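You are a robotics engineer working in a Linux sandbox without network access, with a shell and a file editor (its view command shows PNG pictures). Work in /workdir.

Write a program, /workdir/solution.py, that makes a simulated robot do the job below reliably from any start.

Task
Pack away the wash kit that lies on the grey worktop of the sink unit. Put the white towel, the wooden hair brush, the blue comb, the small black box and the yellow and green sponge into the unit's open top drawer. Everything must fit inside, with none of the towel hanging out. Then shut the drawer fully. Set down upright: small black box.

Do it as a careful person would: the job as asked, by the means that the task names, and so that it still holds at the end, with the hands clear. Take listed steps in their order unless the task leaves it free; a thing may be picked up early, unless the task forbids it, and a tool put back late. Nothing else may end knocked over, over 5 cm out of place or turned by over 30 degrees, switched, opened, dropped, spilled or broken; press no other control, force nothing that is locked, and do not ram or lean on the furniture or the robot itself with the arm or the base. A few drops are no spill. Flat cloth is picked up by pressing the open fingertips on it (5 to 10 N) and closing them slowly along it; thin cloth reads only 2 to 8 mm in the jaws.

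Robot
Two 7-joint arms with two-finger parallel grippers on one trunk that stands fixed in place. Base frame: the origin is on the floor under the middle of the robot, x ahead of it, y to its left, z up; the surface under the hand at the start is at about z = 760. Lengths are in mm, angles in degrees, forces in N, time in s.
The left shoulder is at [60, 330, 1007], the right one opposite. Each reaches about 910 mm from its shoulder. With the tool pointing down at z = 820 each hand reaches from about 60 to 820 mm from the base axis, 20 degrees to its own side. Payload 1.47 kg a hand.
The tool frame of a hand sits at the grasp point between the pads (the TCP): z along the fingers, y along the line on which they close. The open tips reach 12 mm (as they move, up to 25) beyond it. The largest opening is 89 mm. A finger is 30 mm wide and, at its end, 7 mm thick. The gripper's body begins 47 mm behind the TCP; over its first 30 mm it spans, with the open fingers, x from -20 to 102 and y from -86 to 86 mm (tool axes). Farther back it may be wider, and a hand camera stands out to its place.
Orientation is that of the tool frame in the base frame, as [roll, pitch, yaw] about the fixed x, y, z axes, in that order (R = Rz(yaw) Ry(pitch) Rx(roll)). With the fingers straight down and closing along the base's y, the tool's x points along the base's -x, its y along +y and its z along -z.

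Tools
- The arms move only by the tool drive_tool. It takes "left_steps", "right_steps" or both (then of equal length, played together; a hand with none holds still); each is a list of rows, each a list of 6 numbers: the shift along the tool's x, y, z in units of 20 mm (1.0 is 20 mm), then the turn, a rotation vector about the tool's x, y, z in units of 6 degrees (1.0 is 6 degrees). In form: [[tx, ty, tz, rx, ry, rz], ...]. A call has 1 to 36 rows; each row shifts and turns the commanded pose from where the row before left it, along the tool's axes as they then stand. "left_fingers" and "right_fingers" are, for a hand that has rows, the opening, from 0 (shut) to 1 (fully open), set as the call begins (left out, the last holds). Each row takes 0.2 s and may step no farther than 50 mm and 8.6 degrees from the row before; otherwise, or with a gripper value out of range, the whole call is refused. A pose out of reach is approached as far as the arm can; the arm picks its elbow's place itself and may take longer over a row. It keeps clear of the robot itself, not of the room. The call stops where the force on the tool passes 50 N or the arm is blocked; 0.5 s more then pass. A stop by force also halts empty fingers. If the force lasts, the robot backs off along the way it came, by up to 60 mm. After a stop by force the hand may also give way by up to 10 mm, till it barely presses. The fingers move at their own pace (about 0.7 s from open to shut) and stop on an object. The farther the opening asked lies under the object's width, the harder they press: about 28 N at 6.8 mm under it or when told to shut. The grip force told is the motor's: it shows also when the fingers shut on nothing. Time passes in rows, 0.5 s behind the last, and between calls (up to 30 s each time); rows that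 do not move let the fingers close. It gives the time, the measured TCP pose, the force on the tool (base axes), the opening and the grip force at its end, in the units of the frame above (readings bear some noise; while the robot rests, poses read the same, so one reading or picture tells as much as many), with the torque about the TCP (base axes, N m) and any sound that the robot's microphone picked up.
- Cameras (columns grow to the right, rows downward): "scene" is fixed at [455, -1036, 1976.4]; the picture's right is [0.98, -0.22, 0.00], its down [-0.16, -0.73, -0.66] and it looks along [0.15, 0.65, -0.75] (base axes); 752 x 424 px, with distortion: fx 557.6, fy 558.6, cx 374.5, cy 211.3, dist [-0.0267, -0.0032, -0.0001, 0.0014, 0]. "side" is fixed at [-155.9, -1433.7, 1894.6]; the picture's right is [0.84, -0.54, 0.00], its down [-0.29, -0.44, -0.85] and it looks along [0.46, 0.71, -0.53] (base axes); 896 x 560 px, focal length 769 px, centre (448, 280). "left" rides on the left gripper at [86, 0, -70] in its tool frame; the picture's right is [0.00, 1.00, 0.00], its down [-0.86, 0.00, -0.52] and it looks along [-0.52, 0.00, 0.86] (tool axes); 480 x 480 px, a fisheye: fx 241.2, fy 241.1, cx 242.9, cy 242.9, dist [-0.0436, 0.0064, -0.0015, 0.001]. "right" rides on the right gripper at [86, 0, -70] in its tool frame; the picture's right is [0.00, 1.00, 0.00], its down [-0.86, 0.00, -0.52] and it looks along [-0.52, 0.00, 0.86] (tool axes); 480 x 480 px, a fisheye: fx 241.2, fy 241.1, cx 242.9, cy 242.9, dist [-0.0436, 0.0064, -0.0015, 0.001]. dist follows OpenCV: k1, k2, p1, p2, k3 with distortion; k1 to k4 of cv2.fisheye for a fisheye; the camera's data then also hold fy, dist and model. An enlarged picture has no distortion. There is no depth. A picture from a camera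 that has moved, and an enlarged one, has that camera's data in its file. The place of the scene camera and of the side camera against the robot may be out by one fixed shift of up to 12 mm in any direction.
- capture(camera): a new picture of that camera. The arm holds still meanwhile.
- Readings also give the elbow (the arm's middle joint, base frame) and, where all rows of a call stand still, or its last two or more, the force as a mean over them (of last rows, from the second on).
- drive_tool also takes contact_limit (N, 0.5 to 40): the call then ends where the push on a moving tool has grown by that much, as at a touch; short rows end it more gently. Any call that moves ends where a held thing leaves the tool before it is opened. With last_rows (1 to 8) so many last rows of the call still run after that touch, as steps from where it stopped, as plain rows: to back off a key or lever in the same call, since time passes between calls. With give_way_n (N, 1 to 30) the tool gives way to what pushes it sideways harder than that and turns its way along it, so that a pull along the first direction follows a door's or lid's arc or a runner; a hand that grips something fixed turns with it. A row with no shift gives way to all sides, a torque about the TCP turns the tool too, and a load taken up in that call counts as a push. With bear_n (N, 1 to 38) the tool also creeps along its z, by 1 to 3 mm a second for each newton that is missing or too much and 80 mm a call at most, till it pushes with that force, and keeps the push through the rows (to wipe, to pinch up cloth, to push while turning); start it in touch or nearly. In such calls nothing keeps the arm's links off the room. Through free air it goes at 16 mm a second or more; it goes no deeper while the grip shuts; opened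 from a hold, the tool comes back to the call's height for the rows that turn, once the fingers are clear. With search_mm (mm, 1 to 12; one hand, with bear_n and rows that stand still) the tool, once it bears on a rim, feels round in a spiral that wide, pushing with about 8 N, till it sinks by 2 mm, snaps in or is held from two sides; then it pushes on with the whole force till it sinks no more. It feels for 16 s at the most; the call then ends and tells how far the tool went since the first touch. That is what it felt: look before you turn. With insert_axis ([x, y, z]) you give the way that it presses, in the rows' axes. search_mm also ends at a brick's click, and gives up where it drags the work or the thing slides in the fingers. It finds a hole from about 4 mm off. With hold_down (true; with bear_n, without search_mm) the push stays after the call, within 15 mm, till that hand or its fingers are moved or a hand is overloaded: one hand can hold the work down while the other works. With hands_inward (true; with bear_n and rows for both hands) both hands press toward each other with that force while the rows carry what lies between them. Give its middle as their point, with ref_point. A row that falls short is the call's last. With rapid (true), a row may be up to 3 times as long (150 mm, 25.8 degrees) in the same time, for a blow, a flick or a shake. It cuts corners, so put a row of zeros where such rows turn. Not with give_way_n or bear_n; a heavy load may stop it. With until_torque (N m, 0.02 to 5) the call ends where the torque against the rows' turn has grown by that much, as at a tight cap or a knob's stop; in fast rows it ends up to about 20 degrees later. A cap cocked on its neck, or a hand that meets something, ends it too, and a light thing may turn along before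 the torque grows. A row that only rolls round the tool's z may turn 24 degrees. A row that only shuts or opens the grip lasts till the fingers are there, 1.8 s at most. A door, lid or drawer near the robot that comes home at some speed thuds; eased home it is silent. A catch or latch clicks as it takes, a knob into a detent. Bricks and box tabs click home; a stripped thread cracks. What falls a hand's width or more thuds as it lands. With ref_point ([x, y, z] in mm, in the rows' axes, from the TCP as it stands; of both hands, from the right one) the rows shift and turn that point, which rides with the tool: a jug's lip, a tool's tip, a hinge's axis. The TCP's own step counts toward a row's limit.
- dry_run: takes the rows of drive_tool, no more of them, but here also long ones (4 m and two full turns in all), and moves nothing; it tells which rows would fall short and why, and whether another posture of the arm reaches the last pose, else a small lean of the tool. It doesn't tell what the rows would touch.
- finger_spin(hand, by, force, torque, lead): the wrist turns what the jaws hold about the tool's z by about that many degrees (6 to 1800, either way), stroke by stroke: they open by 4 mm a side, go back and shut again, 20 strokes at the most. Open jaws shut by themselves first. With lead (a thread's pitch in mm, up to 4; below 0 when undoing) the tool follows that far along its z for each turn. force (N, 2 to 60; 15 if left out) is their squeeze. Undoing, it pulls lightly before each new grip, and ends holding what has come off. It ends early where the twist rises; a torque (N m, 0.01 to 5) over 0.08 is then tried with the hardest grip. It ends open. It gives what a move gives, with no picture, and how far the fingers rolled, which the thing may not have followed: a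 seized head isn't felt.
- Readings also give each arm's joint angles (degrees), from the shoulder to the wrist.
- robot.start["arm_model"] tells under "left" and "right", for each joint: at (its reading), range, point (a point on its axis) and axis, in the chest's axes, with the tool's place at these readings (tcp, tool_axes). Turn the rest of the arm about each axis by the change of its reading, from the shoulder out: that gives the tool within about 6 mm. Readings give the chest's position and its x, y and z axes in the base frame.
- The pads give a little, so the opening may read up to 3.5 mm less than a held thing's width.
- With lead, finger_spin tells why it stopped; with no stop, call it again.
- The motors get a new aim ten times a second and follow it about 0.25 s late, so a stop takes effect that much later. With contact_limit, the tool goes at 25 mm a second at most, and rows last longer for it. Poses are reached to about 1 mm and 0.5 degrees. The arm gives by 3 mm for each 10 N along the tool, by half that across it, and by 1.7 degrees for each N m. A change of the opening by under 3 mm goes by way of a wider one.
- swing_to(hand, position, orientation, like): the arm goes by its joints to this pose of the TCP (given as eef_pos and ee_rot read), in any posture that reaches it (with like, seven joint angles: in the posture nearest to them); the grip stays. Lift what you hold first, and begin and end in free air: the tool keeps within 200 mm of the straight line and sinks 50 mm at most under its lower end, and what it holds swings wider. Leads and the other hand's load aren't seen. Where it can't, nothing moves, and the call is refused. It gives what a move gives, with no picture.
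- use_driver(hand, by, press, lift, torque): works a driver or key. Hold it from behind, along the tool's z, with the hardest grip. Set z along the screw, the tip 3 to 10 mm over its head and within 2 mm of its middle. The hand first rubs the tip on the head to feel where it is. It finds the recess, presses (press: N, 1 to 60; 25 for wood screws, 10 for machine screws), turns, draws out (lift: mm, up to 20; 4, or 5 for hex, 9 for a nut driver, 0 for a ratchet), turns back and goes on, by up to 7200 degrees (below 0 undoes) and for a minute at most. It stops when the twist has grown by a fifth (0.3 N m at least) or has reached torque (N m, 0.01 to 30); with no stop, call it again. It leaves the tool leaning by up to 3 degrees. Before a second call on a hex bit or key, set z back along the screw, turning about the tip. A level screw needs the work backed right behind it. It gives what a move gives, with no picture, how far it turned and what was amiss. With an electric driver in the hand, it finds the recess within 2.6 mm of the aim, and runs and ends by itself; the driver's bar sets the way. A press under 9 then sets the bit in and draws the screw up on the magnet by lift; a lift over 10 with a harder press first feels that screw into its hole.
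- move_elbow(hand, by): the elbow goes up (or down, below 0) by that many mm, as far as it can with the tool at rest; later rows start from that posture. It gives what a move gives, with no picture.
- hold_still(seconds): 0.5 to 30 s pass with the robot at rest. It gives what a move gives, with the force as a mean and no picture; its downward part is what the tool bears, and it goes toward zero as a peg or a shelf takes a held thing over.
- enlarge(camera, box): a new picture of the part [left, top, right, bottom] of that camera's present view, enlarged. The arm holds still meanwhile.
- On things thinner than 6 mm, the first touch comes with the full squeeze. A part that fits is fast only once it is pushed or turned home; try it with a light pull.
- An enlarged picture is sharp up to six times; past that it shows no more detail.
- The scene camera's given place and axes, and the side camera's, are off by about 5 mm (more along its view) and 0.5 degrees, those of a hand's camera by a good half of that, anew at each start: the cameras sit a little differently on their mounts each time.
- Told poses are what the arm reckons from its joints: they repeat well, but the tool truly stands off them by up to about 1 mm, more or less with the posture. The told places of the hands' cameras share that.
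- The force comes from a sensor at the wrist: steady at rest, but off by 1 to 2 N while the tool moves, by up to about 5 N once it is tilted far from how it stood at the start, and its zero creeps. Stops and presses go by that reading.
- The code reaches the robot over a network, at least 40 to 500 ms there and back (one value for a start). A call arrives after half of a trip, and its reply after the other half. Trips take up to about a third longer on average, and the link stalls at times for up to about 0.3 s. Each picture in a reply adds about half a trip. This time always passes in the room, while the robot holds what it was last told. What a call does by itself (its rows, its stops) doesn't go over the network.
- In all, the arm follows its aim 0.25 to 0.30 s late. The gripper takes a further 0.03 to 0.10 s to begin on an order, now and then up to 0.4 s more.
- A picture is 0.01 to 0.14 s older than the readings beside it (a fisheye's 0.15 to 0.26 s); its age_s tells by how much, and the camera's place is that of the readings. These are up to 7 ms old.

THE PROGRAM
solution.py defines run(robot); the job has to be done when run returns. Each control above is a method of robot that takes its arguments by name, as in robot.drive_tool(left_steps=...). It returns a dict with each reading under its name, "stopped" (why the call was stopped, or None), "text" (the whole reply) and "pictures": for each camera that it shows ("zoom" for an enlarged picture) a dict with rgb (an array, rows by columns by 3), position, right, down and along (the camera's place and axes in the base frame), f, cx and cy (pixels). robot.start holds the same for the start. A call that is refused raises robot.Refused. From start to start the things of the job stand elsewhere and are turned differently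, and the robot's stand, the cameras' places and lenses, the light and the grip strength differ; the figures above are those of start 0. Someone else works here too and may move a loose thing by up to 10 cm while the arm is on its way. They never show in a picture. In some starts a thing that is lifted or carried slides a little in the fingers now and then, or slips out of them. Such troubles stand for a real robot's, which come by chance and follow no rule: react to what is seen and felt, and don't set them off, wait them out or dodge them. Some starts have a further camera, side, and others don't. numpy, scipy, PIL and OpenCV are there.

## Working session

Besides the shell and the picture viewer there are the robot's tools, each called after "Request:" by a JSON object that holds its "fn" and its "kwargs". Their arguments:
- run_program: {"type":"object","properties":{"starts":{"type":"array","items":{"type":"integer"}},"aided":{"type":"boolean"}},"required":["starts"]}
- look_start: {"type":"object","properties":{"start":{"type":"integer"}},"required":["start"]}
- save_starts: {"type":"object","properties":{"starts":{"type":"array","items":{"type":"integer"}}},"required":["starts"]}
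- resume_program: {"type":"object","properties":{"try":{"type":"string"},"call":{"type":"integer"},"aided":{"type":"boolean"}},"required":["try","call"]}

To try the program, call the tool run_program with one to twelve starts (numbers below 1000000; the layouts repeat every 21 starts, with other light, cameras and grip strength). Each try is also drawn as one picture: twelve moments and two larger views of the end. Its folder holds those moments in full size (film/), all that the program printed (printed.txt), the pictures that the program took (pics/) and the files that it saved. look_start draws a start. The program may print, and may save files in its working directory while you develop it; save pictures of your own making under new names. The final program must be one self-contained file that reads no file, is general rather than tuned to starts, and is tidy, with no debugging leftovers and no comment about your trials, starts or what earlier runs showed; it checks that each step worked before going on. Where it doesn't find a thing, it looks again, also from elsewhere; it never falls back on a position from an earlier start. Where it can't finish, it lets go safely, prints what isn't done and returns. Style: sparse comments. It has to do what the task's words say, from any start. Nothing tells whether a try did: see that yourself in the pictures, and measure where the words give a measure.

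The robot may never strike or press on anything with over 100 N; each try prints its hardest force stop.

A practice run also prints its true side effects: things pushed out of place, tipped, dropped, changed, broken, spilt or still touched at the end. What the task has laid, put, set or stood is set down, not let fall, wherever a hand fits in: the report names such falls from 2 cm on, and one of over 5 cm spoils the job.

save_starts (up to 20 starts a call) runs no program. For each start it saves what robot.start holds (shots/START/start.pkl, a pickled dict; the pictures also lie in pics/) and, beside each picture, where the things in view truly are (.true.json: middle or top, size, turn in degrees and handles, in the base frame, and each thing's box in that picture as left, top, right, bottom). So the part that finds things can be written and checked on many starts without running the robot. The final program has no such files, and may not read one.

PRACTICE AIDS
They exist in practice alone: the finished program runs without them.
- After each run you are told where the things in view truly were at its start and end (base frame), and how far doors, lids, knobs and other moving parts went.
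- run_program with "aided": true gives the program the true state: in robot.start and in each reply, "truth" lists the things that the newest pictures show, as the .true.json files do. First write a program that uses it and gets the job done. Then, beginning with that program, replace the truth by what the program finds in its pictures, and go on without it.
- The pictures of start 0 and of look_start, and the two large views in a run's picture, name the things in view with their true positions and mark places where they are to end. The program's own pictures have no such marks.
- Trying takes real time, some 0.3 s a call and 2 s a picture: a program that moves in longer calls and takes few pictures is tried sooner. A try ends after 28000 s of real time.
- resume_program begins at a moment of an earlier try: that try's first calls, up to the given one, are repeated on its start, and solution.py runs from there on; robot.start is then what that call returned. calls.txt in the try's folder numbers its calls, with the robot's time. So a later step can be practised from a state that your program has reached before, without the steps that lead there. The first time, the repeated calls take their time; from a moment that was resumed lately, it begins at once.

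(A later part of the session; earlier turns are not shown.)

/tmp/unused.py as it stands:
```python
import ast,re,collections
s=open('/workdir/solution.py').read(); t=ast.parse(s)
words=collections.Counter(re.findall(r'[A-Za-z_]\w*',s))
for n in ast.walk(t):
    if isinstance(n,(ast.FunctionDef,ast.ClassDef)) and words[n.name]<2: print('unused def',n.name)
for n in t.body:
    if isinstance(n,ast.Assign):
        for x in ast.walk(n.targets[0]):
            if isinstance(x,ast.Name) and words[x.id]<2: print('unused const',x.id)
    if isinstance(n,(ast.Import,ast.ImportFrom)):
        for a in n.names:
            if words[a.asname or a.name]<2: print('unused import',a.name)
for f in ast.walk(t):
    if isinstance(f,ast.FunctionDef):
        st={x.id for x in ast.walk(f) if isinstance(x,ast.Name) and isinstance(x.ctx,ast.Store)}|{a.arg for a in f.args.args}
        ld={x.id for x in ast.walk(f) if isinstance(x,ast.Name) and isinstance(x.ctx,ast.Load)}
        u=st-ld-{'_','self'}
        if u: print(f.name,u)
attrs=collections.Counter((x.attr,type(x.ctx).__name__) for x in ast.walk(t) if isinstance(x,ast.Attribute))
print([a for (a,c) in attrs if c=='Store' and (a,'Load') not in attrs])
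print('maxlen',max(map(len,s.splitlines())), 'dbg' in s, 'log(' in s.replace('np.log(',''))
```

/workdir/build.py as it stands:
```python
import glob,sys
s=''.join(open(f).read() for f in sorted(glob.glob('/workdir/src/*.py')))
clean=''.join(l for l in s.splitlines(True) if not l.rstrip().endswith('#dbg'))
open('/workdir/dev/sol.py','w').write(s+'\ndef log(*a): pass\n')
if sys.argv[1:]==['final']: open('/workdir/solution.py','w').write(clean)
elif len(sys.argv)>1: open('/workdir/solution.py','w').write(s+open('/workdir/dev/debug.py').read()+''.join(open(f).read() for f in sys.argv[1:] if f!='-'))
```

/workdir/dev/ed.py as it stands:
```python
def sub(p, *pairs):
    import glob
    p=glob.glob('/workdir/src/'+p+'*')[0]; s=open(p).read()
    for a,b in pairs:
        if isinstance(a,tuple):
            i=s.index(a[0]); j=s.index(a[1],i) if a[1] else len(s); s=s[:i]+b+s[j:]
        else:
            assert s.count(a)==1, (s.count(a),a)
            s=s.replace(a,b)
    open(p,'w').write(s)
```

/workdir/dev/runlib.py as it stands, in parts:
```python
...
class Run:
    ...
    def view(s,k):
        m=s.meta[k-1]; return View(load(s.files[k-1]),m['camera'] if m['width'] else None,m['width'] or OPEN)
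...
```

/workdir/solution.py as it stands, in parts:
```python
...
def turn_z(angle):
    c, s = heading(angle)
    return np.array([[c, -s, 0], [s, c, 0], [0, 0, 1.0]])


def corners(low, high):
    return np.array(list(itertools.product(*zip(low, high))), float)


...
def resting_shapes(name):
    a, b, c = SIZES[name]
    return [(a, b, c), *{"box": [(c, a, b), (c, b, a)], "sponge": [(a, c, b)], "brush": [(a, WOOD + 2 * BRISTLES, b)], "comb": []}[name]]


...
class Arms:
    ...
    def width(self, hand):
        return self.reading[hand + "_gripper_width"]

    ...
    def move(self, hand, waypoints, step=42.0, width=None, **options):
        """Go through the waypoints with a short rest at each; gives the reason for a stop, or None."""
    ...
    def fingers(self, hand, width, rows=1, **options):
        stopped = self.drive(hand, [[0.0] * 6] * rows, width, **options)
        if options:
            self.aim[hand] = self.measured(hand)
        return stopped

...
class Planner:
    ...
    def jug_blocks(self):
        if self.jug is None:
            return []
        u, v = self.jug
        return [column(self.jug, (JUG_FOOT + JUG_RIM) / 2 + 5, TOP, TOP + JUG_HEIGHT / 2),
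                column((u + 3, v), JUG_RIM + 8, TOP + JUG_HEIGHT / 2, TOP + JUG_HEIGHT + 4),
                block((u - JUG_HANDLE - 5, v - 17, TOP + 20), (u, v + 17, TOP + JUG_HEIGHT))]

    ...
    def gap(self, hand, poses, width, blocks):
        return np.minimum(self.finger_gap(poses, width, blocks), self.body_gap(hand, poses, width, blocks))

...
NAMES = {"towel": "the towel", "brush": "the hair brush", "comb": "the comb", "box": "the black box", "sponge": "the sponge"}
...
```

```bash
cd /workdir; awk 'length>138 {print FILENAME":"FNR": "length": "$0}' solution.py; sed -n 1,40p solution.py; grep -n "#" solution.py | cut -c1-170
```

```text
solution.py:488: 143:         shapes, blocks = sorted(resting_shapes("box"), key=lambda shape: shape != usual), [part for other in others for part in other.blocks()]
solution.py:519: 143:             rays = corners(np.multiply(shape, (-0.5, -0.5, 0)), np.multiply(shape, (0.5, 0.5, 1))) @ turn_z(yaw).T + [u, v, base] - view.origin
solution.py:671: 142:         sheet[top:bottom, left:right] = cv2.resize(ink[y:y + height, x:x + width], (right - left, bottom - top), interpolation=cv2.INTER_AREA)
solution.py:1209: 152:                     price += max(14 - gap, 0) + (26 - spare) / 2 + 15 * (6 - least) + max(35 - self.gap(hand, way, opening, self.jug_blocks()).min(), 0)
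solution.py:1253: 142:         """Fill in the way from the grasp to a spot that costs at most `limit` more than the best; `flip` tips the thing by a quarter turn."""
"""Pack the wash kit into the open top drawer of the sink unit and shut the drawer.

Work is done in the unit's frame: the origin lies on the floor under the worktop's front
edge, in line with the drawer's middle; u points into the unit, v to its left, z up.
A pose is (u, v, z, yaw, tilt, roll): the camera side of the hand faces `yaw`, and `tilt`
swings the fingers from straight down toward that side.
"""
import contextlib
import functools
import heapq
import itertools
from dataclasses import dataclass, field, replace

import cv2
import numpy as np
from scipy import fft, ndimage
from scipy.optimize import least_squares, minimize
from scipy.spatial import cKDTree
from scipy.spatial.transform import Rotation

# The sink unit. Along u, the drawer's parts are given for the shut drawer.
TOP, TOP_UNDER, TOP_RIGHT, TOP_LEFT, TOP_BACK = 910.0, 872.0, -219.0, 1100.0, 635.0
SINK_RIM, SINK_BOWL = (91.0, 363.0), (128.5, 398.0, 497.0, 865.0)
FLOOR, WALL_TOP, WALL_IN, WALL_OUT = 760.0, 835.0, 155.0, 168.0
PANEL_OUT, PANEL_IN, PANEL_TOP, PANEL_HALF = 41.4, 59.5, 866.0, 198.5
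INNER_FRONT, INNER_BACK, PULL_USUAL, PULL_MAX = 72.0, 558.0, 350.0, 480.0
BAR_U, BAR_Z, BAR_HALF, BAR_RADIUS = 4.4, 796.0, 98.0, 6.0
JUG_HEIGHT, JUG_FOOT, JUG_RIM, JUG_HANDLE = 145.0, 49.5, 60.5, 102.0

SHOULDER = {"left": (60.0, 330.0, 1007.0), "right": (60.0, -330.0, 1007.0)}
UPPER_ARM, FOREARM, WRIST_BACK, WRIST_ASIDE = 298.0, 351.0, 247.0, 76.0
REACH_MIN, REACH_MAX = 215.0, 638.0
OPEN = 88.8
CAMERA_PLACE, CAMERA_LEAN = np.array([86.0, 0.0, -70.0]), 31.0
CAMERA_AXES = np.array([[0, 1, 0], [-0.857, 0, -0.516], [-0.516, 0, 0.857]])


def tip_reach(width):
    """How far the fingertips stand beyond the TCP at this opening."""
    return float(np.interp(width, [0, 14, 27, 40, 53, 71, OPEN], [25.2, 25.5, 25.2, 24.3, 22.5, 18.5, 12.4]))
21:# The sink unit. Along u, the drawer's parts are given for the shut drawer.
532:            match = np.where(top, np.maximum(match, -np.where(outer, 0.8, 1) * match), match)  # the glossy top may mirror a lamp
1339:                stages = fetch + stages  # its label is easier to read on the worktop
1790:                seen = plan.things[name] = thing  # glare can hide it from straight above
```

```bash
cd /workdir; cp solution.py dev/final_040.py; cd dev; python3 - <<'E'
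from ed import sub
sub('40',('''        shapes, blocks = sorted(resting_shapes("box"), key=lambda shape: shape != usual), [part for other in others for part in other.blocks()]
''','''        shapes = sorted(resting_shapes("box"), key=lambda shape: shape != usual)
        blocks = [part for other in others for part in other.blocks()]
'''),
('''            rays = corners(np.multiply(shape, (-0.5, -0.5, 0)), np.multiply(shape, (0.5, 0.5, 1))) @ turn_z(yaw).T + [u, v, base] - view.origin
''','''            rays = corners(np.multiply(shape, (-0.5, -0.5, 0)), np.multiply(shape, (0.5, 0.5, 1))) @ turn_z(yaw).T
            rays = rays + [u, v, base] - view.origin
'''))
sub('43',('''        sheet[top:bottom, left:right] = cv2.resize(ink[y:y + height, x:x + width], (right - left, bottom - top), interpolation=cv2.INTER_AREA)
''','''        word = ink[y:y + height, x:x + width]
        sheet[top:bottom, left:right] = cv2.resize(word, (right - left, bottom - top), interpolation=cv2.INTER_AREA)
'''))
sub('60',('''                    price += max(14 - gap, 0) + (26 - spare) / 2 + 15 * (6 - least) + max(35 - self.gap(hand, way, opening, self.jug_blocks()).min(), 0)
''','''                    from_jug = self.gap(hand, way, opening, self.jug_blocks()).min()
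                    price += max(14 - gap, 0) + (26 - spare) / 2 + 15 * (6 - least) + max(35 - from_jug, 0)
'''),
('''"""Fill in the way from the grasp to a spot that costs at most `limit` more than the best; `flip` tips the thing by a quarter turn."""''',
'''"""Add the way to a spot that costs at most `limit` more than the best; `flip` tips the thing by a quarter turn."""'''))
sub('70',('''                shifts += not move.goal.in_drawer and move.goal.size == seen.size
''','''                shifts += not move.goal.in_drawer and move.goal.size == seen.size
            else:
                print(f"{NAMES[name].capitalize()} slipped or was not set down; looking for it again.")
'''),
('''        if not stopped and self.arms.width(hand) > 1.2:
            self.arms.fingers(hand, None, 4)
            stopped = self.arms.move(hand, move.path[3:], step=18)
''','''        if not stopped and self.arms.width(hand) > 1.2:
            self.arms.fingers(hand, None, 4)
            stopped = self.arms.move(hand, move.path[3:], step=18)
        else:
            print("The towel slipped or was held up; looking for it again.")
'''))
E
cd ..; sed -n 1,41p src/43_label.py | grep -n "word" ; python3 build.py; python3 build.py final; python3 /tmp/unused.py; python3 -c "import solution"; diff dev/final_040.py solution.py; md5sum solution.py
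```

```text
9:    """The words on the box's label, as ink over a sheet that spans -11 to 11 mm across and 21 to 3 mm in height."""
11:    for word, (left, right, low, high) in LETTERING.items():
12:        ink = cv2.putText(np.zeros((160, 420), np.uint8), word, (10, 110), cv2.FONT_HERSHEY_SIMPLEX, 3, 255, 5)
15:        word = ink[y:y + height, x:x + width]
16:        sheet[top:bottom, left:right] = cv2.resize(word, (right - left, bottom - top), interpolation=cv2.INTER_AREA)
30:    """Where the box's top points, if the face on this side (1 or -1) shows the label's words; else None."""
unused def run
[]
maxlen 138 False False
488c488,489
<         shapes, blocks = sorted(resting_shapes("box"), key=lambda shape: shape != usual), [part for other in others for part in other.blocks()]
---
>         shapes = sorted(resting_shapes("box"), key=lambda shape: shape != usual)
>         blocks = [part for other in others for part in other.blocks()]
519c520,521
<             rays = corners(np.multiply(shape, (-0.5, -0.5, 0)), np.multiply(shape, (0.5, 0.5, 1))) @ turn_z(yaw).T + [u, v, base] - view.origin
---
>             rays = corners(np.multiply(shape, (-0.5, -0.5, 0)), np.multiply(shape, (0.5, 0.5, 1))) @ turn_z(yaw).T
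>             rays = rays + [u, v, base] - view.origin
671c673,674
<         sheet[top:bottom, left:right] = cv2.resize(ink[y:y + height, x:x + width], (right - left, bottom - top), interpolation=cv2.INTER_AREA)
---
>         word = ink[y:y + height, x:x + width]
>         sheet[top:bottom, left:right] = cv2.resize(word, (right - left, bottom - top), interpolation=cv2.INTER_AREA)
1209c1212,1213
<                     price += max(14 - gap, 0) + (26 - spare) / 2 + 15 * (6 - least) + max(35 - self.gap(hand, way, opening, self.jug_blocks()).min(), 0)
---
>                     from_jug = self.gap(hand, way, opening, self.jug_blocks()).min()
>                     price += max(14 - gap, 0) + (26 - spare) / 2 + 15 * (6 - least) + max(35 - from_jug, 0)
1253c1257
<         """Fill in the way from the grasp to a spot that costs at most `limit` more than the best; `flip` tips the thing by a quarter turn."""
---
>         """Add the way to a spot that costs at most `limit` more than the best; `flip` tips the thing by a quarter turn."""
1633a1638,1639
>         else:
>             print("The towel slipped or was held up; looking for it again.")
1807a1814,1815
>             else:
>                 print(f"{NAMES[name].capitalize()} slipped or was not set down; looking for it again.")
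fed2121592c78d0ad6dd5aec8cae159c  solution.py
```

```bash
cd /workdir/dev; python3 - <<'E'
from ed import sub
sub('43',('word = ink[y:y + height, x:x + width]','letters = ink[y:y + height, x:x + width]'),('cv2.resize(word, ','cv2.resize(letters, '))
sub('70',('''        else:
            print("The towel slipped or was held up; looking for it again.")
''','''        if stopped or self.arms.width(hand) <= 1.2:
            print("The towel slipped or was held up; looking for it again.")
'''))
E
cd ..; python3 build.py; python3 build.py final; python3 /tmp/unused.py; python3 -c "import solution"; md5sum solution.py
```

```text
unused def run
[]
maxlen 138 False False
b6437b30d99912edc7065435f7a99ec4  solution.py
```

Request:
{"fn": "run_program", "kwargs": {"starts": [263,265,266,267,268,269,270,271,272,273,274,276]}}

```text
start 263: the program ran to its end; ended at 460 s after 236 calls; force stops 0; side effects: none; picture: runs/041_start263/film.png
truly, at the start (base frame, mm): white neck towel middle [898.0, 196.0, 913.0], its own corners [[708.0, 151.0, 920.0], [826.0, 22.0, 913.0], [1072.0, 246.0, 920.0], [954.0, 374.0, 913.0]], 100% lying open; top wash unit drawer inside top [581.0, 43.0, 760.0], turned -45.0 degrees; wooden hair brush middle [670.0, 203.0, 928.0], turned -115.0 degrees; comb middle [592.0, 284.0, 912.0], turned -150.0 degrees; sponge middle [460.0, 310.0, 926.0]; small black box middle [633.0, 456.0, 930.0], turned 89.0 degrees; top wash unit drawer middle [535.0, -2.0, 780.0], slid to 350.0 (shut 0.0, open 475.0)
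truly, at the end (base frame, mm): white neck towel middle [892.0, 316.0, 780.0], its own corners [[783.0, 348.0, 762.0], [818.0, 243.0, 762.0], [946.0, 320.0, 762.0], [851.0, 299.0, 765.0]], 29% lying open; wooden hair brush middle [750.0, 148.0, 778.0], turned 133.0 degrees; comb middle [811.0, 200.0, 761.0], turned 135.0 degrees; sponge middle [706.0, 305.0, 776.0]; small black box middle [635.0, 265.0, 779.0], turned 134.0 degrees; top wash unit drawer middle [782.0, 245.0, 780.0], slid to -0.0 (shut 0.0, open 475.0); second wash unit drawer middle [782.0, 245.0, 636.0], slid to 0.0 (shut 0.0, open 475.0)
truly, parts that move: top wash unit drawer slides from 0 (shut) to 475 (open) mm: 350 at the start, -0 to 350 on the way, -0 at the end; second wash unit drawer slides from 0 (shut) to 475 (open) mm: 0 at the start, 0 to 0 on the way, 0 at the end; third wash unit drawer slides from 0 (shut) to 475 (open) mm: 0 at the start, 0 to 0 on the way, 0 at the end; tap lever turns from 0 (shut) to 40 (open) degrees: -0 at the start, -0 to -0 on the way, -0 at the end; tap spout turns from 0 (shut) to 60 (open) degrees: 0 at the start, 0 to 0 on the way, 0 at the end; right wash unit sink cupboard door turns from 0 (shut) to 94 (open) degrees: 0 at the start, 0 to 0 on the way, 0 at the end
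The hair brush slipped or was not set down; looking for it again.
The comb slipped or was not set down; looking for it again.
The wash kit is packed and the drawer is shut.

start 265: the program ran to its end; ended at 375 s after 195 calls; force stops 0; side effects: none; picture: runs/041_start265/film.png
truly, at the start (base frame, mm): white neck towel middle [924.0, -496.0, 913.0], its own corners [[757.0, -394.0, 920.0], [749.0, -569.0, 913.0], [1082.0, -584.0, 920.0], [1089.0, -410.0, 913.0]], 100% lying open; top wash unit drawer inside top [591.0, -380.0, 760.0], turned -90.0 degrees; wooden hair brush middle [688.0, -346.0, 928.0], turned 88.0 degrees; comb middle [819.0, -198.0, 912.0], turned -9.0 degrees; sponge middle [730.0, -71.0, 926.0]; small black box middle [872.0, -366.0, 930.0], turned -140.0 degrees; top wash unit drawer middle [527.0, -380.0, 780.0], slid to 350.0 (shut 0.0, open 475.0)
truly, at the end (base frame, mm): white neck towel middle [968.0, -401.0, 780.0], its own corners [[876.0, -376.0, 761.0], [906.0, -445.0, 773.0], [970.0, -469.0, 765.0], [934.0, -351.0, 762.0]], 28% lying open; wooden hair brush middle [797.0, -424.0, 778.0], turned 91.0 degrees; comb middle [862.0, -434.0, 764.0], turned 91.0 degrees; sponge middle [864.0, -287.0, 776.0]; small black box middle [786.0, -282.0, 779.0], turned 90.0 degrees; top wash unit drawer middle [877.0, -380.0, 780.0], slid to 0.0 (shut 0.0, open 475.0); second wash unit drawer middle [877.0, -380.0, 636.0], slid to 0.0 (shut 0.0, open 475.0)
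truly, parts that move: top wash unit drawer slides from 0 (shut) to 475 (open) mm: 350 at the start, -0 to 350.1 on the way, 0 at the end; second wash unit drawer slides from 0 (shut) to 475 (open) mm: 0 at the start, 0 to 0 on the way, 0 at the end; third wash unit drawer slides from 0 (shut) to 475 (open) mm: 0 at the start, 0 to 0 on the way, 0 at the end
The hair brush slipped or was not set down; looking for it again.
The wash kit is packed and the drawer is shut.

start 266: the program ran to its end; ended at 330 s after 191 calls; force stops 0; side effects: none; picture: runs/041_start266/film.png
truly, at the start (base frame, mm): white neck towel middle [898.0, 196.0, 913.0], its own corners [[708.0, 151.0, 920.0], [826.0, 22.0, 913.0], [1072.0, 246.0, 920.0], [954.0, 374.0, 913.0]], 100% lying open; top wash unit drawer inside top [581.0, 43.0, 760.0], turned -45.0 degrees; wooden hair brush middle [709.0, 303.0, 928.0], turned 135.0 degrees; comb middle [576.0, 236.0, 912.0], turned 30.0 degrees; sponge middle [450.0, 301.0, 926.0]; small black box middle [510.0, 445.0, 930.0], turned -100.0 degrees; top wash unit drawer middle [535.0, -2.0, 780.0], slid to 350.0 (shut 0.0, open 475.0)
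truly, at the end (base frame, mm): white neck towel middle [888.0, 342.0, 780.0], its own corners [[770.0, 321.0, 778.0], [899.0, 300.0, 776.0], [930.0, 384.0, 762.0], [875.0, 314.0, 762.0]], 29% lying open; wooden hair brush middle [754.0, 147.0, 778.0], turned 134.0 degrees; comb middle [810.0, 202.0, 761.0], turned -45.0 degrees; sponge middle [706.0, 306.0, 776.0]; small black box middle [649.0, 253.0, 779.0], turned 135.0 degrees; top wash unit drawer middle [782.0, 245.0, 780.0], slid to 0.0 (shut 0.0, open 475.0); second wash unit drawer middle [782.0, 245.0, 636.0], slid to 0.0 (shut 0.0, open 475.0)
truly, parts that move: top wash unit drawer slides from 0 (shut) to 475 (open) mm: 350 at the start, -0 to 350 on the way, 0 at the end; second wash unit drawer slides from 0 (shut) to 475 (open) mm: 0 at the start, 0 to 0 on the way, 0 at the end; third wash unit drawer slides from 0 (shut) to 475 (open) mm: 0 at the start, 0 to 0 on the way, 0 at the end; tap spout turns from 0 (shut) to 60 (open) degrees: 0 at the start, 0 to 0 on the way, 0 at the end; tap lever turns from 0 (shut) to 40 (open) degrees: -0 at the start, -0 to -0 on the way, -0 at the end; right wash unit sink cupboard door turns from 0 (shut) to 94 (open) degrees: 0 at the start, 0 to 0 on the way, 0 at the end
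The wash kit is packed and the drawer is shut.

start 267: the program ran to its end; ended at 346 s after 166 calls; force stops 0; side effects: none; picture: runs/041_start267/film.png
truly, at the start (base frame, mm): white neck towel middle [898.0, 196.0, 913.0], its own corners [[708.0, 151.0, 920.0], [826.0, 22.0, 913.0], [1072.0, 246.0, 920.0], [954.0, 374.0, 913.0]], 100% lying open; top wash unit drawer inside top [581.0, 43.0, 760.0], turned -45.0 degrees; wooden hair brush middle [745.0, 371.0, 928.0], turned -124.0 degrees; comb middle [648.0, 96.0, 912.0], turned 111.0 degrees; sponge middle [508.0, 412.0, 926.0]; small black box middle [694.0, 241.0, 930.0], turned 125.0 degrees; top wash unit drawer middle [535.0, -2.0, 780.0], slid to 350.0 (shut 0.0, open 475.0)
truly, at the end (base frame, mm): white neck towel middle [884.0, 307.0, 780.0], its own corners [[787.0, 367.0, 775.0], [864.0, 241.0, 766.0], [953.0, 307.0, 766.0], [814.0, 321.0, 762.0]], 30% lying open; wooden hair brush middle [747.0, 144.0, 778.0], turned 107.0 degrees; comb middle [824.0, 216.0, 761.0], turned 135.0 degrees; sponge middle [706.0, 305.0, 776.0]; small black box middle [648.0, 252.0, 779.0], turned 45.0 degrees; top wash unit drawer middle [782.0, 245.0, 780.0], slid to -0.0 (shut 0.0, open 475.0); second wash unit drawer middle [782.0, 245.0, 636.0], slid to 0.0 (shut 0.0, open 475.0)
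truly, parts that move: top wash unit drawer slides from 0 (shut) to 475 (open) mm: 350 at the start, -0 to 350 on the way, -0 at the end; second wash unit drawer slides from 0 (shut) to 475 (open) mm: 0 at the start, 0 to 0 on the way, 0 at the end; third wash unit drawer slides from 0 (shut) to 475 (open) mm: 0 at the start, 0 to 0 on the way, 0 at the end; right wash unit sink cupboard door turns from 0 (shut) to 94 (open) degrees: 0 at the start, 0 to 0 on the way, 0 at the end
The wash kit is packed and the drawer is shut.

start 268: the program ran to its end; ended at 374 s after 207 calls; force stops 0; side effects: none; picture: runs/041_start268/film.png
truly, at the start (base frame, mm): white neck towel middle [898.0, 196.0, 913.0], its own corners [[708.0, 151.0, 920.0], [826.0, 22.0, 913.0], [1072.0, 246.0, 920.0], [954.0, 374.0, 913.0]], 100% lying open; top wash unit drawer inside top [581.0, 43.0, 760.0], turned -45.0 degrees; wooden hair brush middle [764.0, 342.0, 928.0], turned 171.0 degrees; comb middle [656.0, 86.0, 912.0], turned -33.0 degrees; sponge middle [439.0, 316.0, 926.0]; small black box middle [633.0, 261.0, 930.0], turned -38.0 degrees; top wash unit drawer middle [535.0, -2.0, 780.0], slid to 350.0 (shut 0.0, open 475.0)
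truly, at the end (base frame, mm): white neck towel middle [894.0, 323.0, 781.0], its own corners [[773.0, 308.0, 762.0], [861.0, 251.0, 762.0], [946.0, 338.0, 762.0], [866.0, 291.0, 762.0]], 26% lying open; wooden hair brush middle [745.0, 141.0, 778.0], turned 103.0 degrees; comb middle [826.0, 216.0, 761.0], turned -45.0 degrees; sponge middle [709.0, 305.0, 776.0]; small black box middle [650.0, 252.0, 779.0], turned -45.0 degrees; top wash unit drawer middle [783.0, 245.0, 780.0], slid to 0.0 (shut 0.0, open 475.0); second wash unit drawer middle [783.0, 245.0, 636.0], slid to 0.0 (shut 0.0, open 475.0)
truly, parts that move: top wash unit drawer slides from 0 (shut) to 475 (open) mm: 350 at the start, -0 to 350 on the way, 0 at the end; second wash unit drawer slides from 0 (shut) to 475 (open) mm: 0 at the start, 0 to 0 on the way, 0 at the end; third wash unit drawer slides from 0 (shut) to 475 (open) mm: 0 at the start, 0 to 0 on the way, 0 at the end; right wash unit sink cupboard door turns from 0 (shut) to 94 (open) degrees: 0 at the start, 0 to 0 on the way, 0 at the end
The black box slipped or was not set down; looking for it again.
The wash kit is packed and the drawer is shut.

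start 269: the program ran to its end; ended at 385 s after 219 calls; force stops 0; side effects: none; picture: runs/041_start269/film.png
truly, at the start (base frame, mm): white neck towel middle [898.0, 196.0, 913.0], its own corners [[708.0, 151.0, 920.0], [826.0, 22.0, 913.0], [1072.0, 246.0, 920.0], [954.0, 374.0, 913.0]], 100% lying open; top wash unit drawer inside top [581.0, 43.0, 760.0], turned -45.0 degrees; wooden hair brush middle [732.0, 262.0, 928.0], turned 53.0 degrees; comb middle [591.0, 294.0, 912.0], turned -138.0 degrees; sponge middle [549.0, 441.0, 926.0]; small black box middle [783.0, 440.0, 930.0], turned 78.0 degrees; top wash unit drawer middle [535.0, -2.0, 780.0], slid to 350.0 (shut 0.0, open 475.0)
truly, at the end (base frame, mm): white neck towel middle [887.0, 341.0, 780.0], its own corners [[786.0, 321.0, 766.0], [853.0, 312.0, 762.0], [915.0, 364.0, 762.0], [816.0, 311.0, 762.0]], 30% lying open; wooden hair brush middle [750.0, 139.0, 778.0], turned -14.0 degrees; comb middle [819.0, 207.0, 761.0], turned 136.0 degrees; sponge middle [706.0, 306.0, 776.0]; small black box middle [648.0, 252.0, 779.0], turned 45.0 degrees; top wash unit drawer middle [782.0, 245.0, 780.0], slid to 0.0 (shut 0.0, open 475.0); second wash unit drawer middle [782.0, 245.0, 636.0], slid to 0.0 (shut 0.0, open 475.0)
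truly, parts that move: top wash unit drawer slides from 0 (shut) to 475 (open) mm: 350 at the start, -0 to 350 on the way, 0 at the end; second wash unit drawer slides from 0 (shut) to 475 (open) mm: 0 at the start, 0 to 0 on the way, 0 at the end; third wash unit drawer slides from 0 (shut) to 475 (open) mm: 0 at the start, 0 to 0 on the way, 0 at the end; tap lever turns from 0 (shut) to 40 (open) degrees: -0 at the start, -0 to -0 on the way, -0 at the end; tap spout turns from 0 (shut) to 60 (open) degrees: 0 at the start, 0 to 0 on the way, 0 at the end; right wash unit sink cupboard door turns from 0 (shut) to 94 (open) degrees: 0 at the start, 0 to 0 on the way, 0 at the end
The wash kit is packed and the drawer is shut.

start 270: the program ran to its end; ended at 318 s after 179 calls; force stops 0; side effects: none; picture: runs/041_start270/film.png
truly, at the start (base frame, mm): white neck towel middle [898.0, 196.0, 913.0], its own corners [[708.0, 151.0, 920.0], [826.0, 22.0, 913.0], [1072.0, 246.0, 920.0], [954.0, 374.0, 913.0]], 100% lying open; top wash unit drawer inside top [581.0, 43.0, 760.0], turned -45.0 degrees; wooden hair brush middle [655.0, 219.0, 928.0], turned -103.0 degrees; comb middle [738.0, 420.0, 912.0], turned 39.0 degrees; sponge middle [484.0, 302.0, 926.0]; small black box middle [560.0, 341.0, 930.0], turned -13.0 degrees; top wash unit drawer middle [535.0, -2.0, 780.0], slid to 350.0 (shut 0.0, open 475.0)
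truly, at the end (base frame, mm): white neck towel middle [878.0, 345.0, 780.0], its own corners [[764.0, 282.0, 762.0], [889.0, 269.0, 762.0], [914.0, 394.0, 762.0], [883.0, 305.0, 762.0]], 29% lying open; wooden hair brush middle [757.0, 144.0, 778.0], turned -45.0 degrees; comb middle [809.0, 200.0, 761.0], turned -45.0 degrees; sponge middle [708.0, 304.0, 776.0]; small black box middle [649.0, 252.0, 779.0], turned -46.0 degrees; top wash unit drawer middle [783.0, 245.0, 780.0], slid to 0.0 (shut 0.0, open 475.0); second wash unit drawer middle [783.0, 245.0, 636.0], slid to 0.0 (shut 0.0, open 475.0)
truly, parts that move: top wash unit drawer slides from 0 (shut) to 475 (open) mm: 350 at the start, -0 to 350 on the way, 0 at the end; second wash unit drawer slides from 0 (shut) to 475 (open) mm: 0 at the start, 0 to 0 on the way, 0 at the end; third wash unit drawer slides from 0 (shut) to 475 (open) mm: 0 at the start, 0 to 0 on the way, 0 at the end; right wash unit sink cupboard door turns from 0 (shut) to 94 (open) degrees: 0 at the start, 0 to 0 on the way, 0 at the end
The wash kit is packed and the drawer is shut.

start 271: the program ran to its end; ended at 422 s after 192 calls; force stops 0; side effects: none; picture: runs/041_start271/film.png
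truly, at the start (base frame, mm): white neck towel middle [924.0, -497.0, 913.0], its own corners [[757.0, -394.0, 920.0], [749.0, -569.0, 913.0], [1081.0, -585.0, 920.0], [1089.0, -411.0, 913.0]], 100% lying open; top wash unit drawer inside top [591.0, -380.0, 760.0], turned -90.0 degrees; wooden hair brush middle [774.0, -330.0, 928.0], turned 180.0 degrees; comb middle [713.0, -240.0, 912.0], turned 180.0 degrees; sponge middle [702.0, -113.0, 926.0]; small black box middle [827.0, -94.0, 930.0], turned -10.0 degrees; top wash unit drawer middle [526.0, -380.0, 780.0], slid to 350.0 (shut 0.0, open 475.0)
truly, at the end (base frame, mm): white neck towel middle [968.0, -399.0, 776.0], its own corners [[885.0, -379.0, 767.0], [900.0, -433.0, 764.0], [972.0, -475.0, 763.0], [931.0, -339.0, 762.0]], 31% lying open; wooden hair brush middle [785.0, -430.0, 778.0], turned 91.0 degrees; comb middle [862.0, -433.0, 761.0], turned 89.0 degrees; sponge middle [872.0, -288.0, 776.0]; small black box middle [786.0, -283.0, 779.0], turned -90.0 degrees; top wash unit drawer middle [876.0, -380.0, 780.0], slid to 0.0 (shut 0.0, open 475.0); second wash unit drawer middle [876.0, -380.0, 636.0], slid to 0.0 (shut 0.0, open 475.0)
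truly, parts that move: top wash unit drawer slides from 0 (shut) to 475 (open) mm: 350 at the start, -0 to 350 on the way, 0 at the end; second wash unit drawer slides from 0 (shut) to 475 (open) mm: 0 at the start, 0 to 0 on the way, 0 at the end; third wash unit drawer slides from 0 (shut) to 475 (open) mm: 0 at the start, 0 to 0 on the way, 0 at the end
The wash kit is packed and the drawer is shut.

start 272: the program ran to its end; ended at 351 s after 201 calls; force stops 0; side effects: none; picture: runs/041_start272/film.png
truly, at the start (base frame, mm): white neck towel middle [898.0, 196.0, 913.0], its own corners [[708.0, 151.0, 920.0], [826.0, 22.0, 913.0], [1072.0, 246.0, 920.0], [954.0, 374.0, 913.0]], 100% lying open; top wash unit drawer inside top [581.0, 43.0, 760.0], turned -45.0 degrees; wooden hair brush middle [732.0, 264.0, 928.0], turned -128.0 degrees; comb middle [554.0, 214.0, 912.0], turned -135.0 degrees; sponge middle [459.0, 315.0, 926.0]; small black box middle [525.0, 424.0, 930.0], turned 158.0 degrees; top wash unit drawer middle [535.0, -2.0, 780.0], slid to 350.0 (shut 0.0, open 475.0)
truly, at the end (base frame, mm): white neck towel middle [896.0, 311.0, 778.0], its own corners [[787.0, 361.0, 781.0], [884.0, 275.0, 767.0], [965.0, 319.0, 763.0], [867.0, 305.0, 762.0]], 30% lying open; wooden hair brush middle [753.0, 146.0, 778.0], turned 137.0 degrees; comb middle [809.0, 198.0, 761.0], turned 135.0 degrees; sponge middle [704.0, 303.0, 776.0]; small black box middle [647.0, 250.0, 779.0], turned 135.0 degrees; top wash unit drawer middle [782.0, 245.0, 780.0], slid to 0.0 (shut 0.0, open 475.0); second wash unit drawer middle [782.0, 245.0, 636.0], slid to 0.0 (shut 0.0, open 475.0)
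truly, parts that move: top wash unit drawer slides from 0 (shut) to 475 (open) mm: 350 at the start, -0 to 350 on the way, 0 at the end; second wash unit drawer slides from 0 (shut) to 475 (open) mm: 0 at the start, 0 to 0 on the way, 0 at the end; third wash unit drawer slides from 0 (shut) to 475 (open) mm: 0 at the start, 0 to 0 on the way, 0 at the end; tap lever turns from 0 (shut) to 40 (open) degrees: -0 at the start, -0 to -0 on the way, -0 at the end; tap spout turns from 0 (shut) to 60 (open) degrees: 0 at the start, 0 to 0 on the way, 0 at the end; right wash unit sink cupboard door turns from 0 (shut) to 94 (open) degrees: 0 at the start, 0 to 0 on the way, 0 at the end
The wash kit is packed and the drawer is shut.

start 273: the program ran to its end; ended at 378 s after 217 calls; force stops 0; side effects: none; picture: runs/041_start273/film.png
truly, at the start (base frame, mm): white neck towel middle [874.0, -497.0, 913.0], its own corners [[707.0, -394.0, 920.0], [699.0, -569.0, 913.0], [1031.0, -585.0, 920.0], [1039.0, -411.0, 913.0]], 100% lying open; top wash unit drawer inside top [541.0, -380.0, 760.0], turned -90.0 degrees; wooden hair brush middle [802.0, -318.0, 928.0], turned -159.0 degrees; comb middle [786.0, -240.0, 912.0], turned 180.0 degrees; sponge middle [892.0, -163.0, 926.0]; small black box middle [871.0, -57.0, 930.0], turned -128.0 degrees; top wash unit drawer middle [476.0, -380.0, 780.0], slid to 350.0 (shut 0.0, open 475.0)
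truly, at the end (base frame, mm): white neck towel middle [564.0, -389.0, 776.0], its own corners [[509.0, -282.0, 771.0], [492.0, -449.0, 762.0], [585.0, -471.0, 768.0], [552.0, -311.0, 762.0]], 35% lying open; top wash unit drawer inside top [541.0, -380.0, 760.0], turned -90.0 degrees; wooden hair brush middle [384.0, -432.0, 778.0], turned -88.0 degrees; comb middle [463.0, -431.0, 761.0], turned 88.0 degrees; sponge middle [463.0, -287.0, 776.0]; small black box middle [938.0, -77.0, 930.0], turned -135.0 degrees; top wash unit drawer middle [477.0, -380.0, 780.0], slid to 349.7 (shut 0.0, open 475.0)
truly, parts that move: top wash unit drawer slides from 0 (shut) to 475 (open) mm: 350 at the start, 349.7 to 350 on the way, 349.7 at the end; second wash unit drawer slides from 0 (shut) to 475 (open) mm: 0 at the start, 0 to 0 on the way, 0 at the end; third wash unit drawer slides from 0 (shut) to 475 (open) mm: 0 at the start, 0 to 0 on the way, 0 at the end; tap lever turns from 0 (shut) to 40 (open) degrees: -0 at the start, -0 to -0 on the way, -0 at the end; tap spout turns from 0 (shut) to 60 (open) degrees: 0 at the start, 0 to 0 on the way, 0 at the end
The comb slipped or was not set down; looking for it again.
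Not done: the black box is not packed; the drawer is not shut

start 274: the program ran to its end; ended at 406 s after 219 calls; force stops 0; side effects: none; picture: runs/041_start274/film.png
truly, at the start (base frame, mm): white neck towel middle [898.0, 196.0, 913.0], its own corners [[708.0, 151.0, 920.0], [826.0, 22.0, 913.0], [1072.0, 246.0, 920.0], [954.0, 374.0, 913.0]], 100% lying open; top wash unit drawer inside top [581.0, 43.0, 760.0], turned -45.0 degrees; wooden hair brush middle [808.0, 407.0, 928.0], turned 64.0 degrees; comb middle [555.0, 353.0, 912.0], turned -111.0 degrees; sponge middle [601.0, 177.0, 926.0]; small black box middle [715.0, 483.0, 930.0], turned 0.0 degrees; top wash unit drawer middle [535.0, -2.0, 780.0], slid to 350.0 (shut 0.0, open 475.0)
truly, at the end (base frame, mm): white neck towel middle [896.0, 321.0, 778.0], its own corners [[778.0, 348.0, 767.0], [875.0, 276.0, 773.0], [944.0, 343.0, 762.0], [861.0, 291.0, 762.0]], 32% lying open; wooden hair brush middle [754.0, 144.0, 778.0], turned -43.0 degrees; comb middle [811.0, 201.0, 761.0], turned 135.0 degrees; sponge middle [708.0, 306.0, 776.0]; small black box middle [670.0, 234.0, 779.0], turned -45.0 degrees; top wash unit drawer middle [783.0, 245.0, 780.0], slid to 0.0 (shut 0.0, open 475.0); second wash unit drawer middle [783.0, 245.0, 636.0], slid to 0.0 (shut 0.0, open 475.0)
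truly, parts that move: top wash unit drawer slides from 0 (shut) to 475 (open) mm: 350 at the start, -0 to 350 on the way, 0 at the end; tap lever turns from 0 (shut) to 40 (open) degrees: -0 at the start, -0 to -0 on the way, -0 at the end; tap spout turns from 0 (shut) to 60 (open) degrees: 0 at the start, 0 to 0 on the way, 0 at the end; second wash unit drawer slides from 0 (shut) to 475 (open) mm: 0 at the start, 0 to 0 on the way, 0 at the end; third wash unit drawer slides from 0 (shut) to 475 (open) mm: 0 at the start, 0 to 0 on the way, 0 at the end; right wash unit sink cupboard door turns from 0 (shut) to 94 (open) degrees: 0 at the start, 0 to 0 on the way, 0 at the end
The wash kit is packed and the drawer is shut.

start 276: the program ran to its end; ended at 359 s after 167 calls; force stops 0; side effects: none; picture: runs/041_start276/film.png
truly, at the start (base frame, mm): white neck towel middle [597.0, 924.0, 913.0], its own corners [[494.0, 757.0, 920.0], [669.0, 749.0, 913.0], [684.0, 1081.0, 920.0], [511.0, 1089.0, 913.0]], 100% lying open; top wash unit drawer inside top [480.0, 591.0, 760.0], turned 0.0 degrees; wooden hair brush middle [421.0, 841.0, 928.0], turned 77.0 degrees; comb middle [295.0, 888.0, 912.0], turned 93.0 degrees; sponge middle [189.0, 807.0, 926.0]; small black box middle [209.0, 682.0, 930.0], turned 58.0 degrees; top wash unit drawer middle [480.0, 527.0, 780.0], slid to 350.0 (shut 0.0, open 475.0)
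truly, at the end (base frame, mm): white neck towel middle [497.0, 1016.0, 782.0], its own corners [[459.0, 946.0, 766.0], [519.0, 963.0, 764.0], [537.0, 1020.0, 764.0], [422.0, 1033.0, 762.0]], 26% lying open; wooden hair brush middle [532.0, 786.0, 778.0], turned 2.0 degrees; comb middle [531.0, 864.0, 761.0], turned -1.0 degrees; sponge middle [384.0, 866.0, 776.0]; small black box middle [381.0, 777.0, 779.0], turned 0.0 degrees; top wash unit drawer middle [480.0, 877.0, 780.0], slid to -0.0 (shut 0.0, open 475.0); second wash unit drawer middle [480.0, 877.0, 636.0], slid to 0.0 (shut 0.0, open 475.0)
truly, parts that move: top wash unit drawer slides from 0 (shut) to 475 (open) mm: 350 at the start, -0 to 350 on the way, -0 at the end; second wash unit drawer slides from 0 (shut) to 475 (open) mm: 0 at the start, 0 to 0 on the way, 0 at the end; third wash unit drawer slides from 0 (shut) to 475 (open) mm: 0 at the start, 0 to 0 on the way, 0 at the end
The wash kit is packed and the drawer is shut.
```

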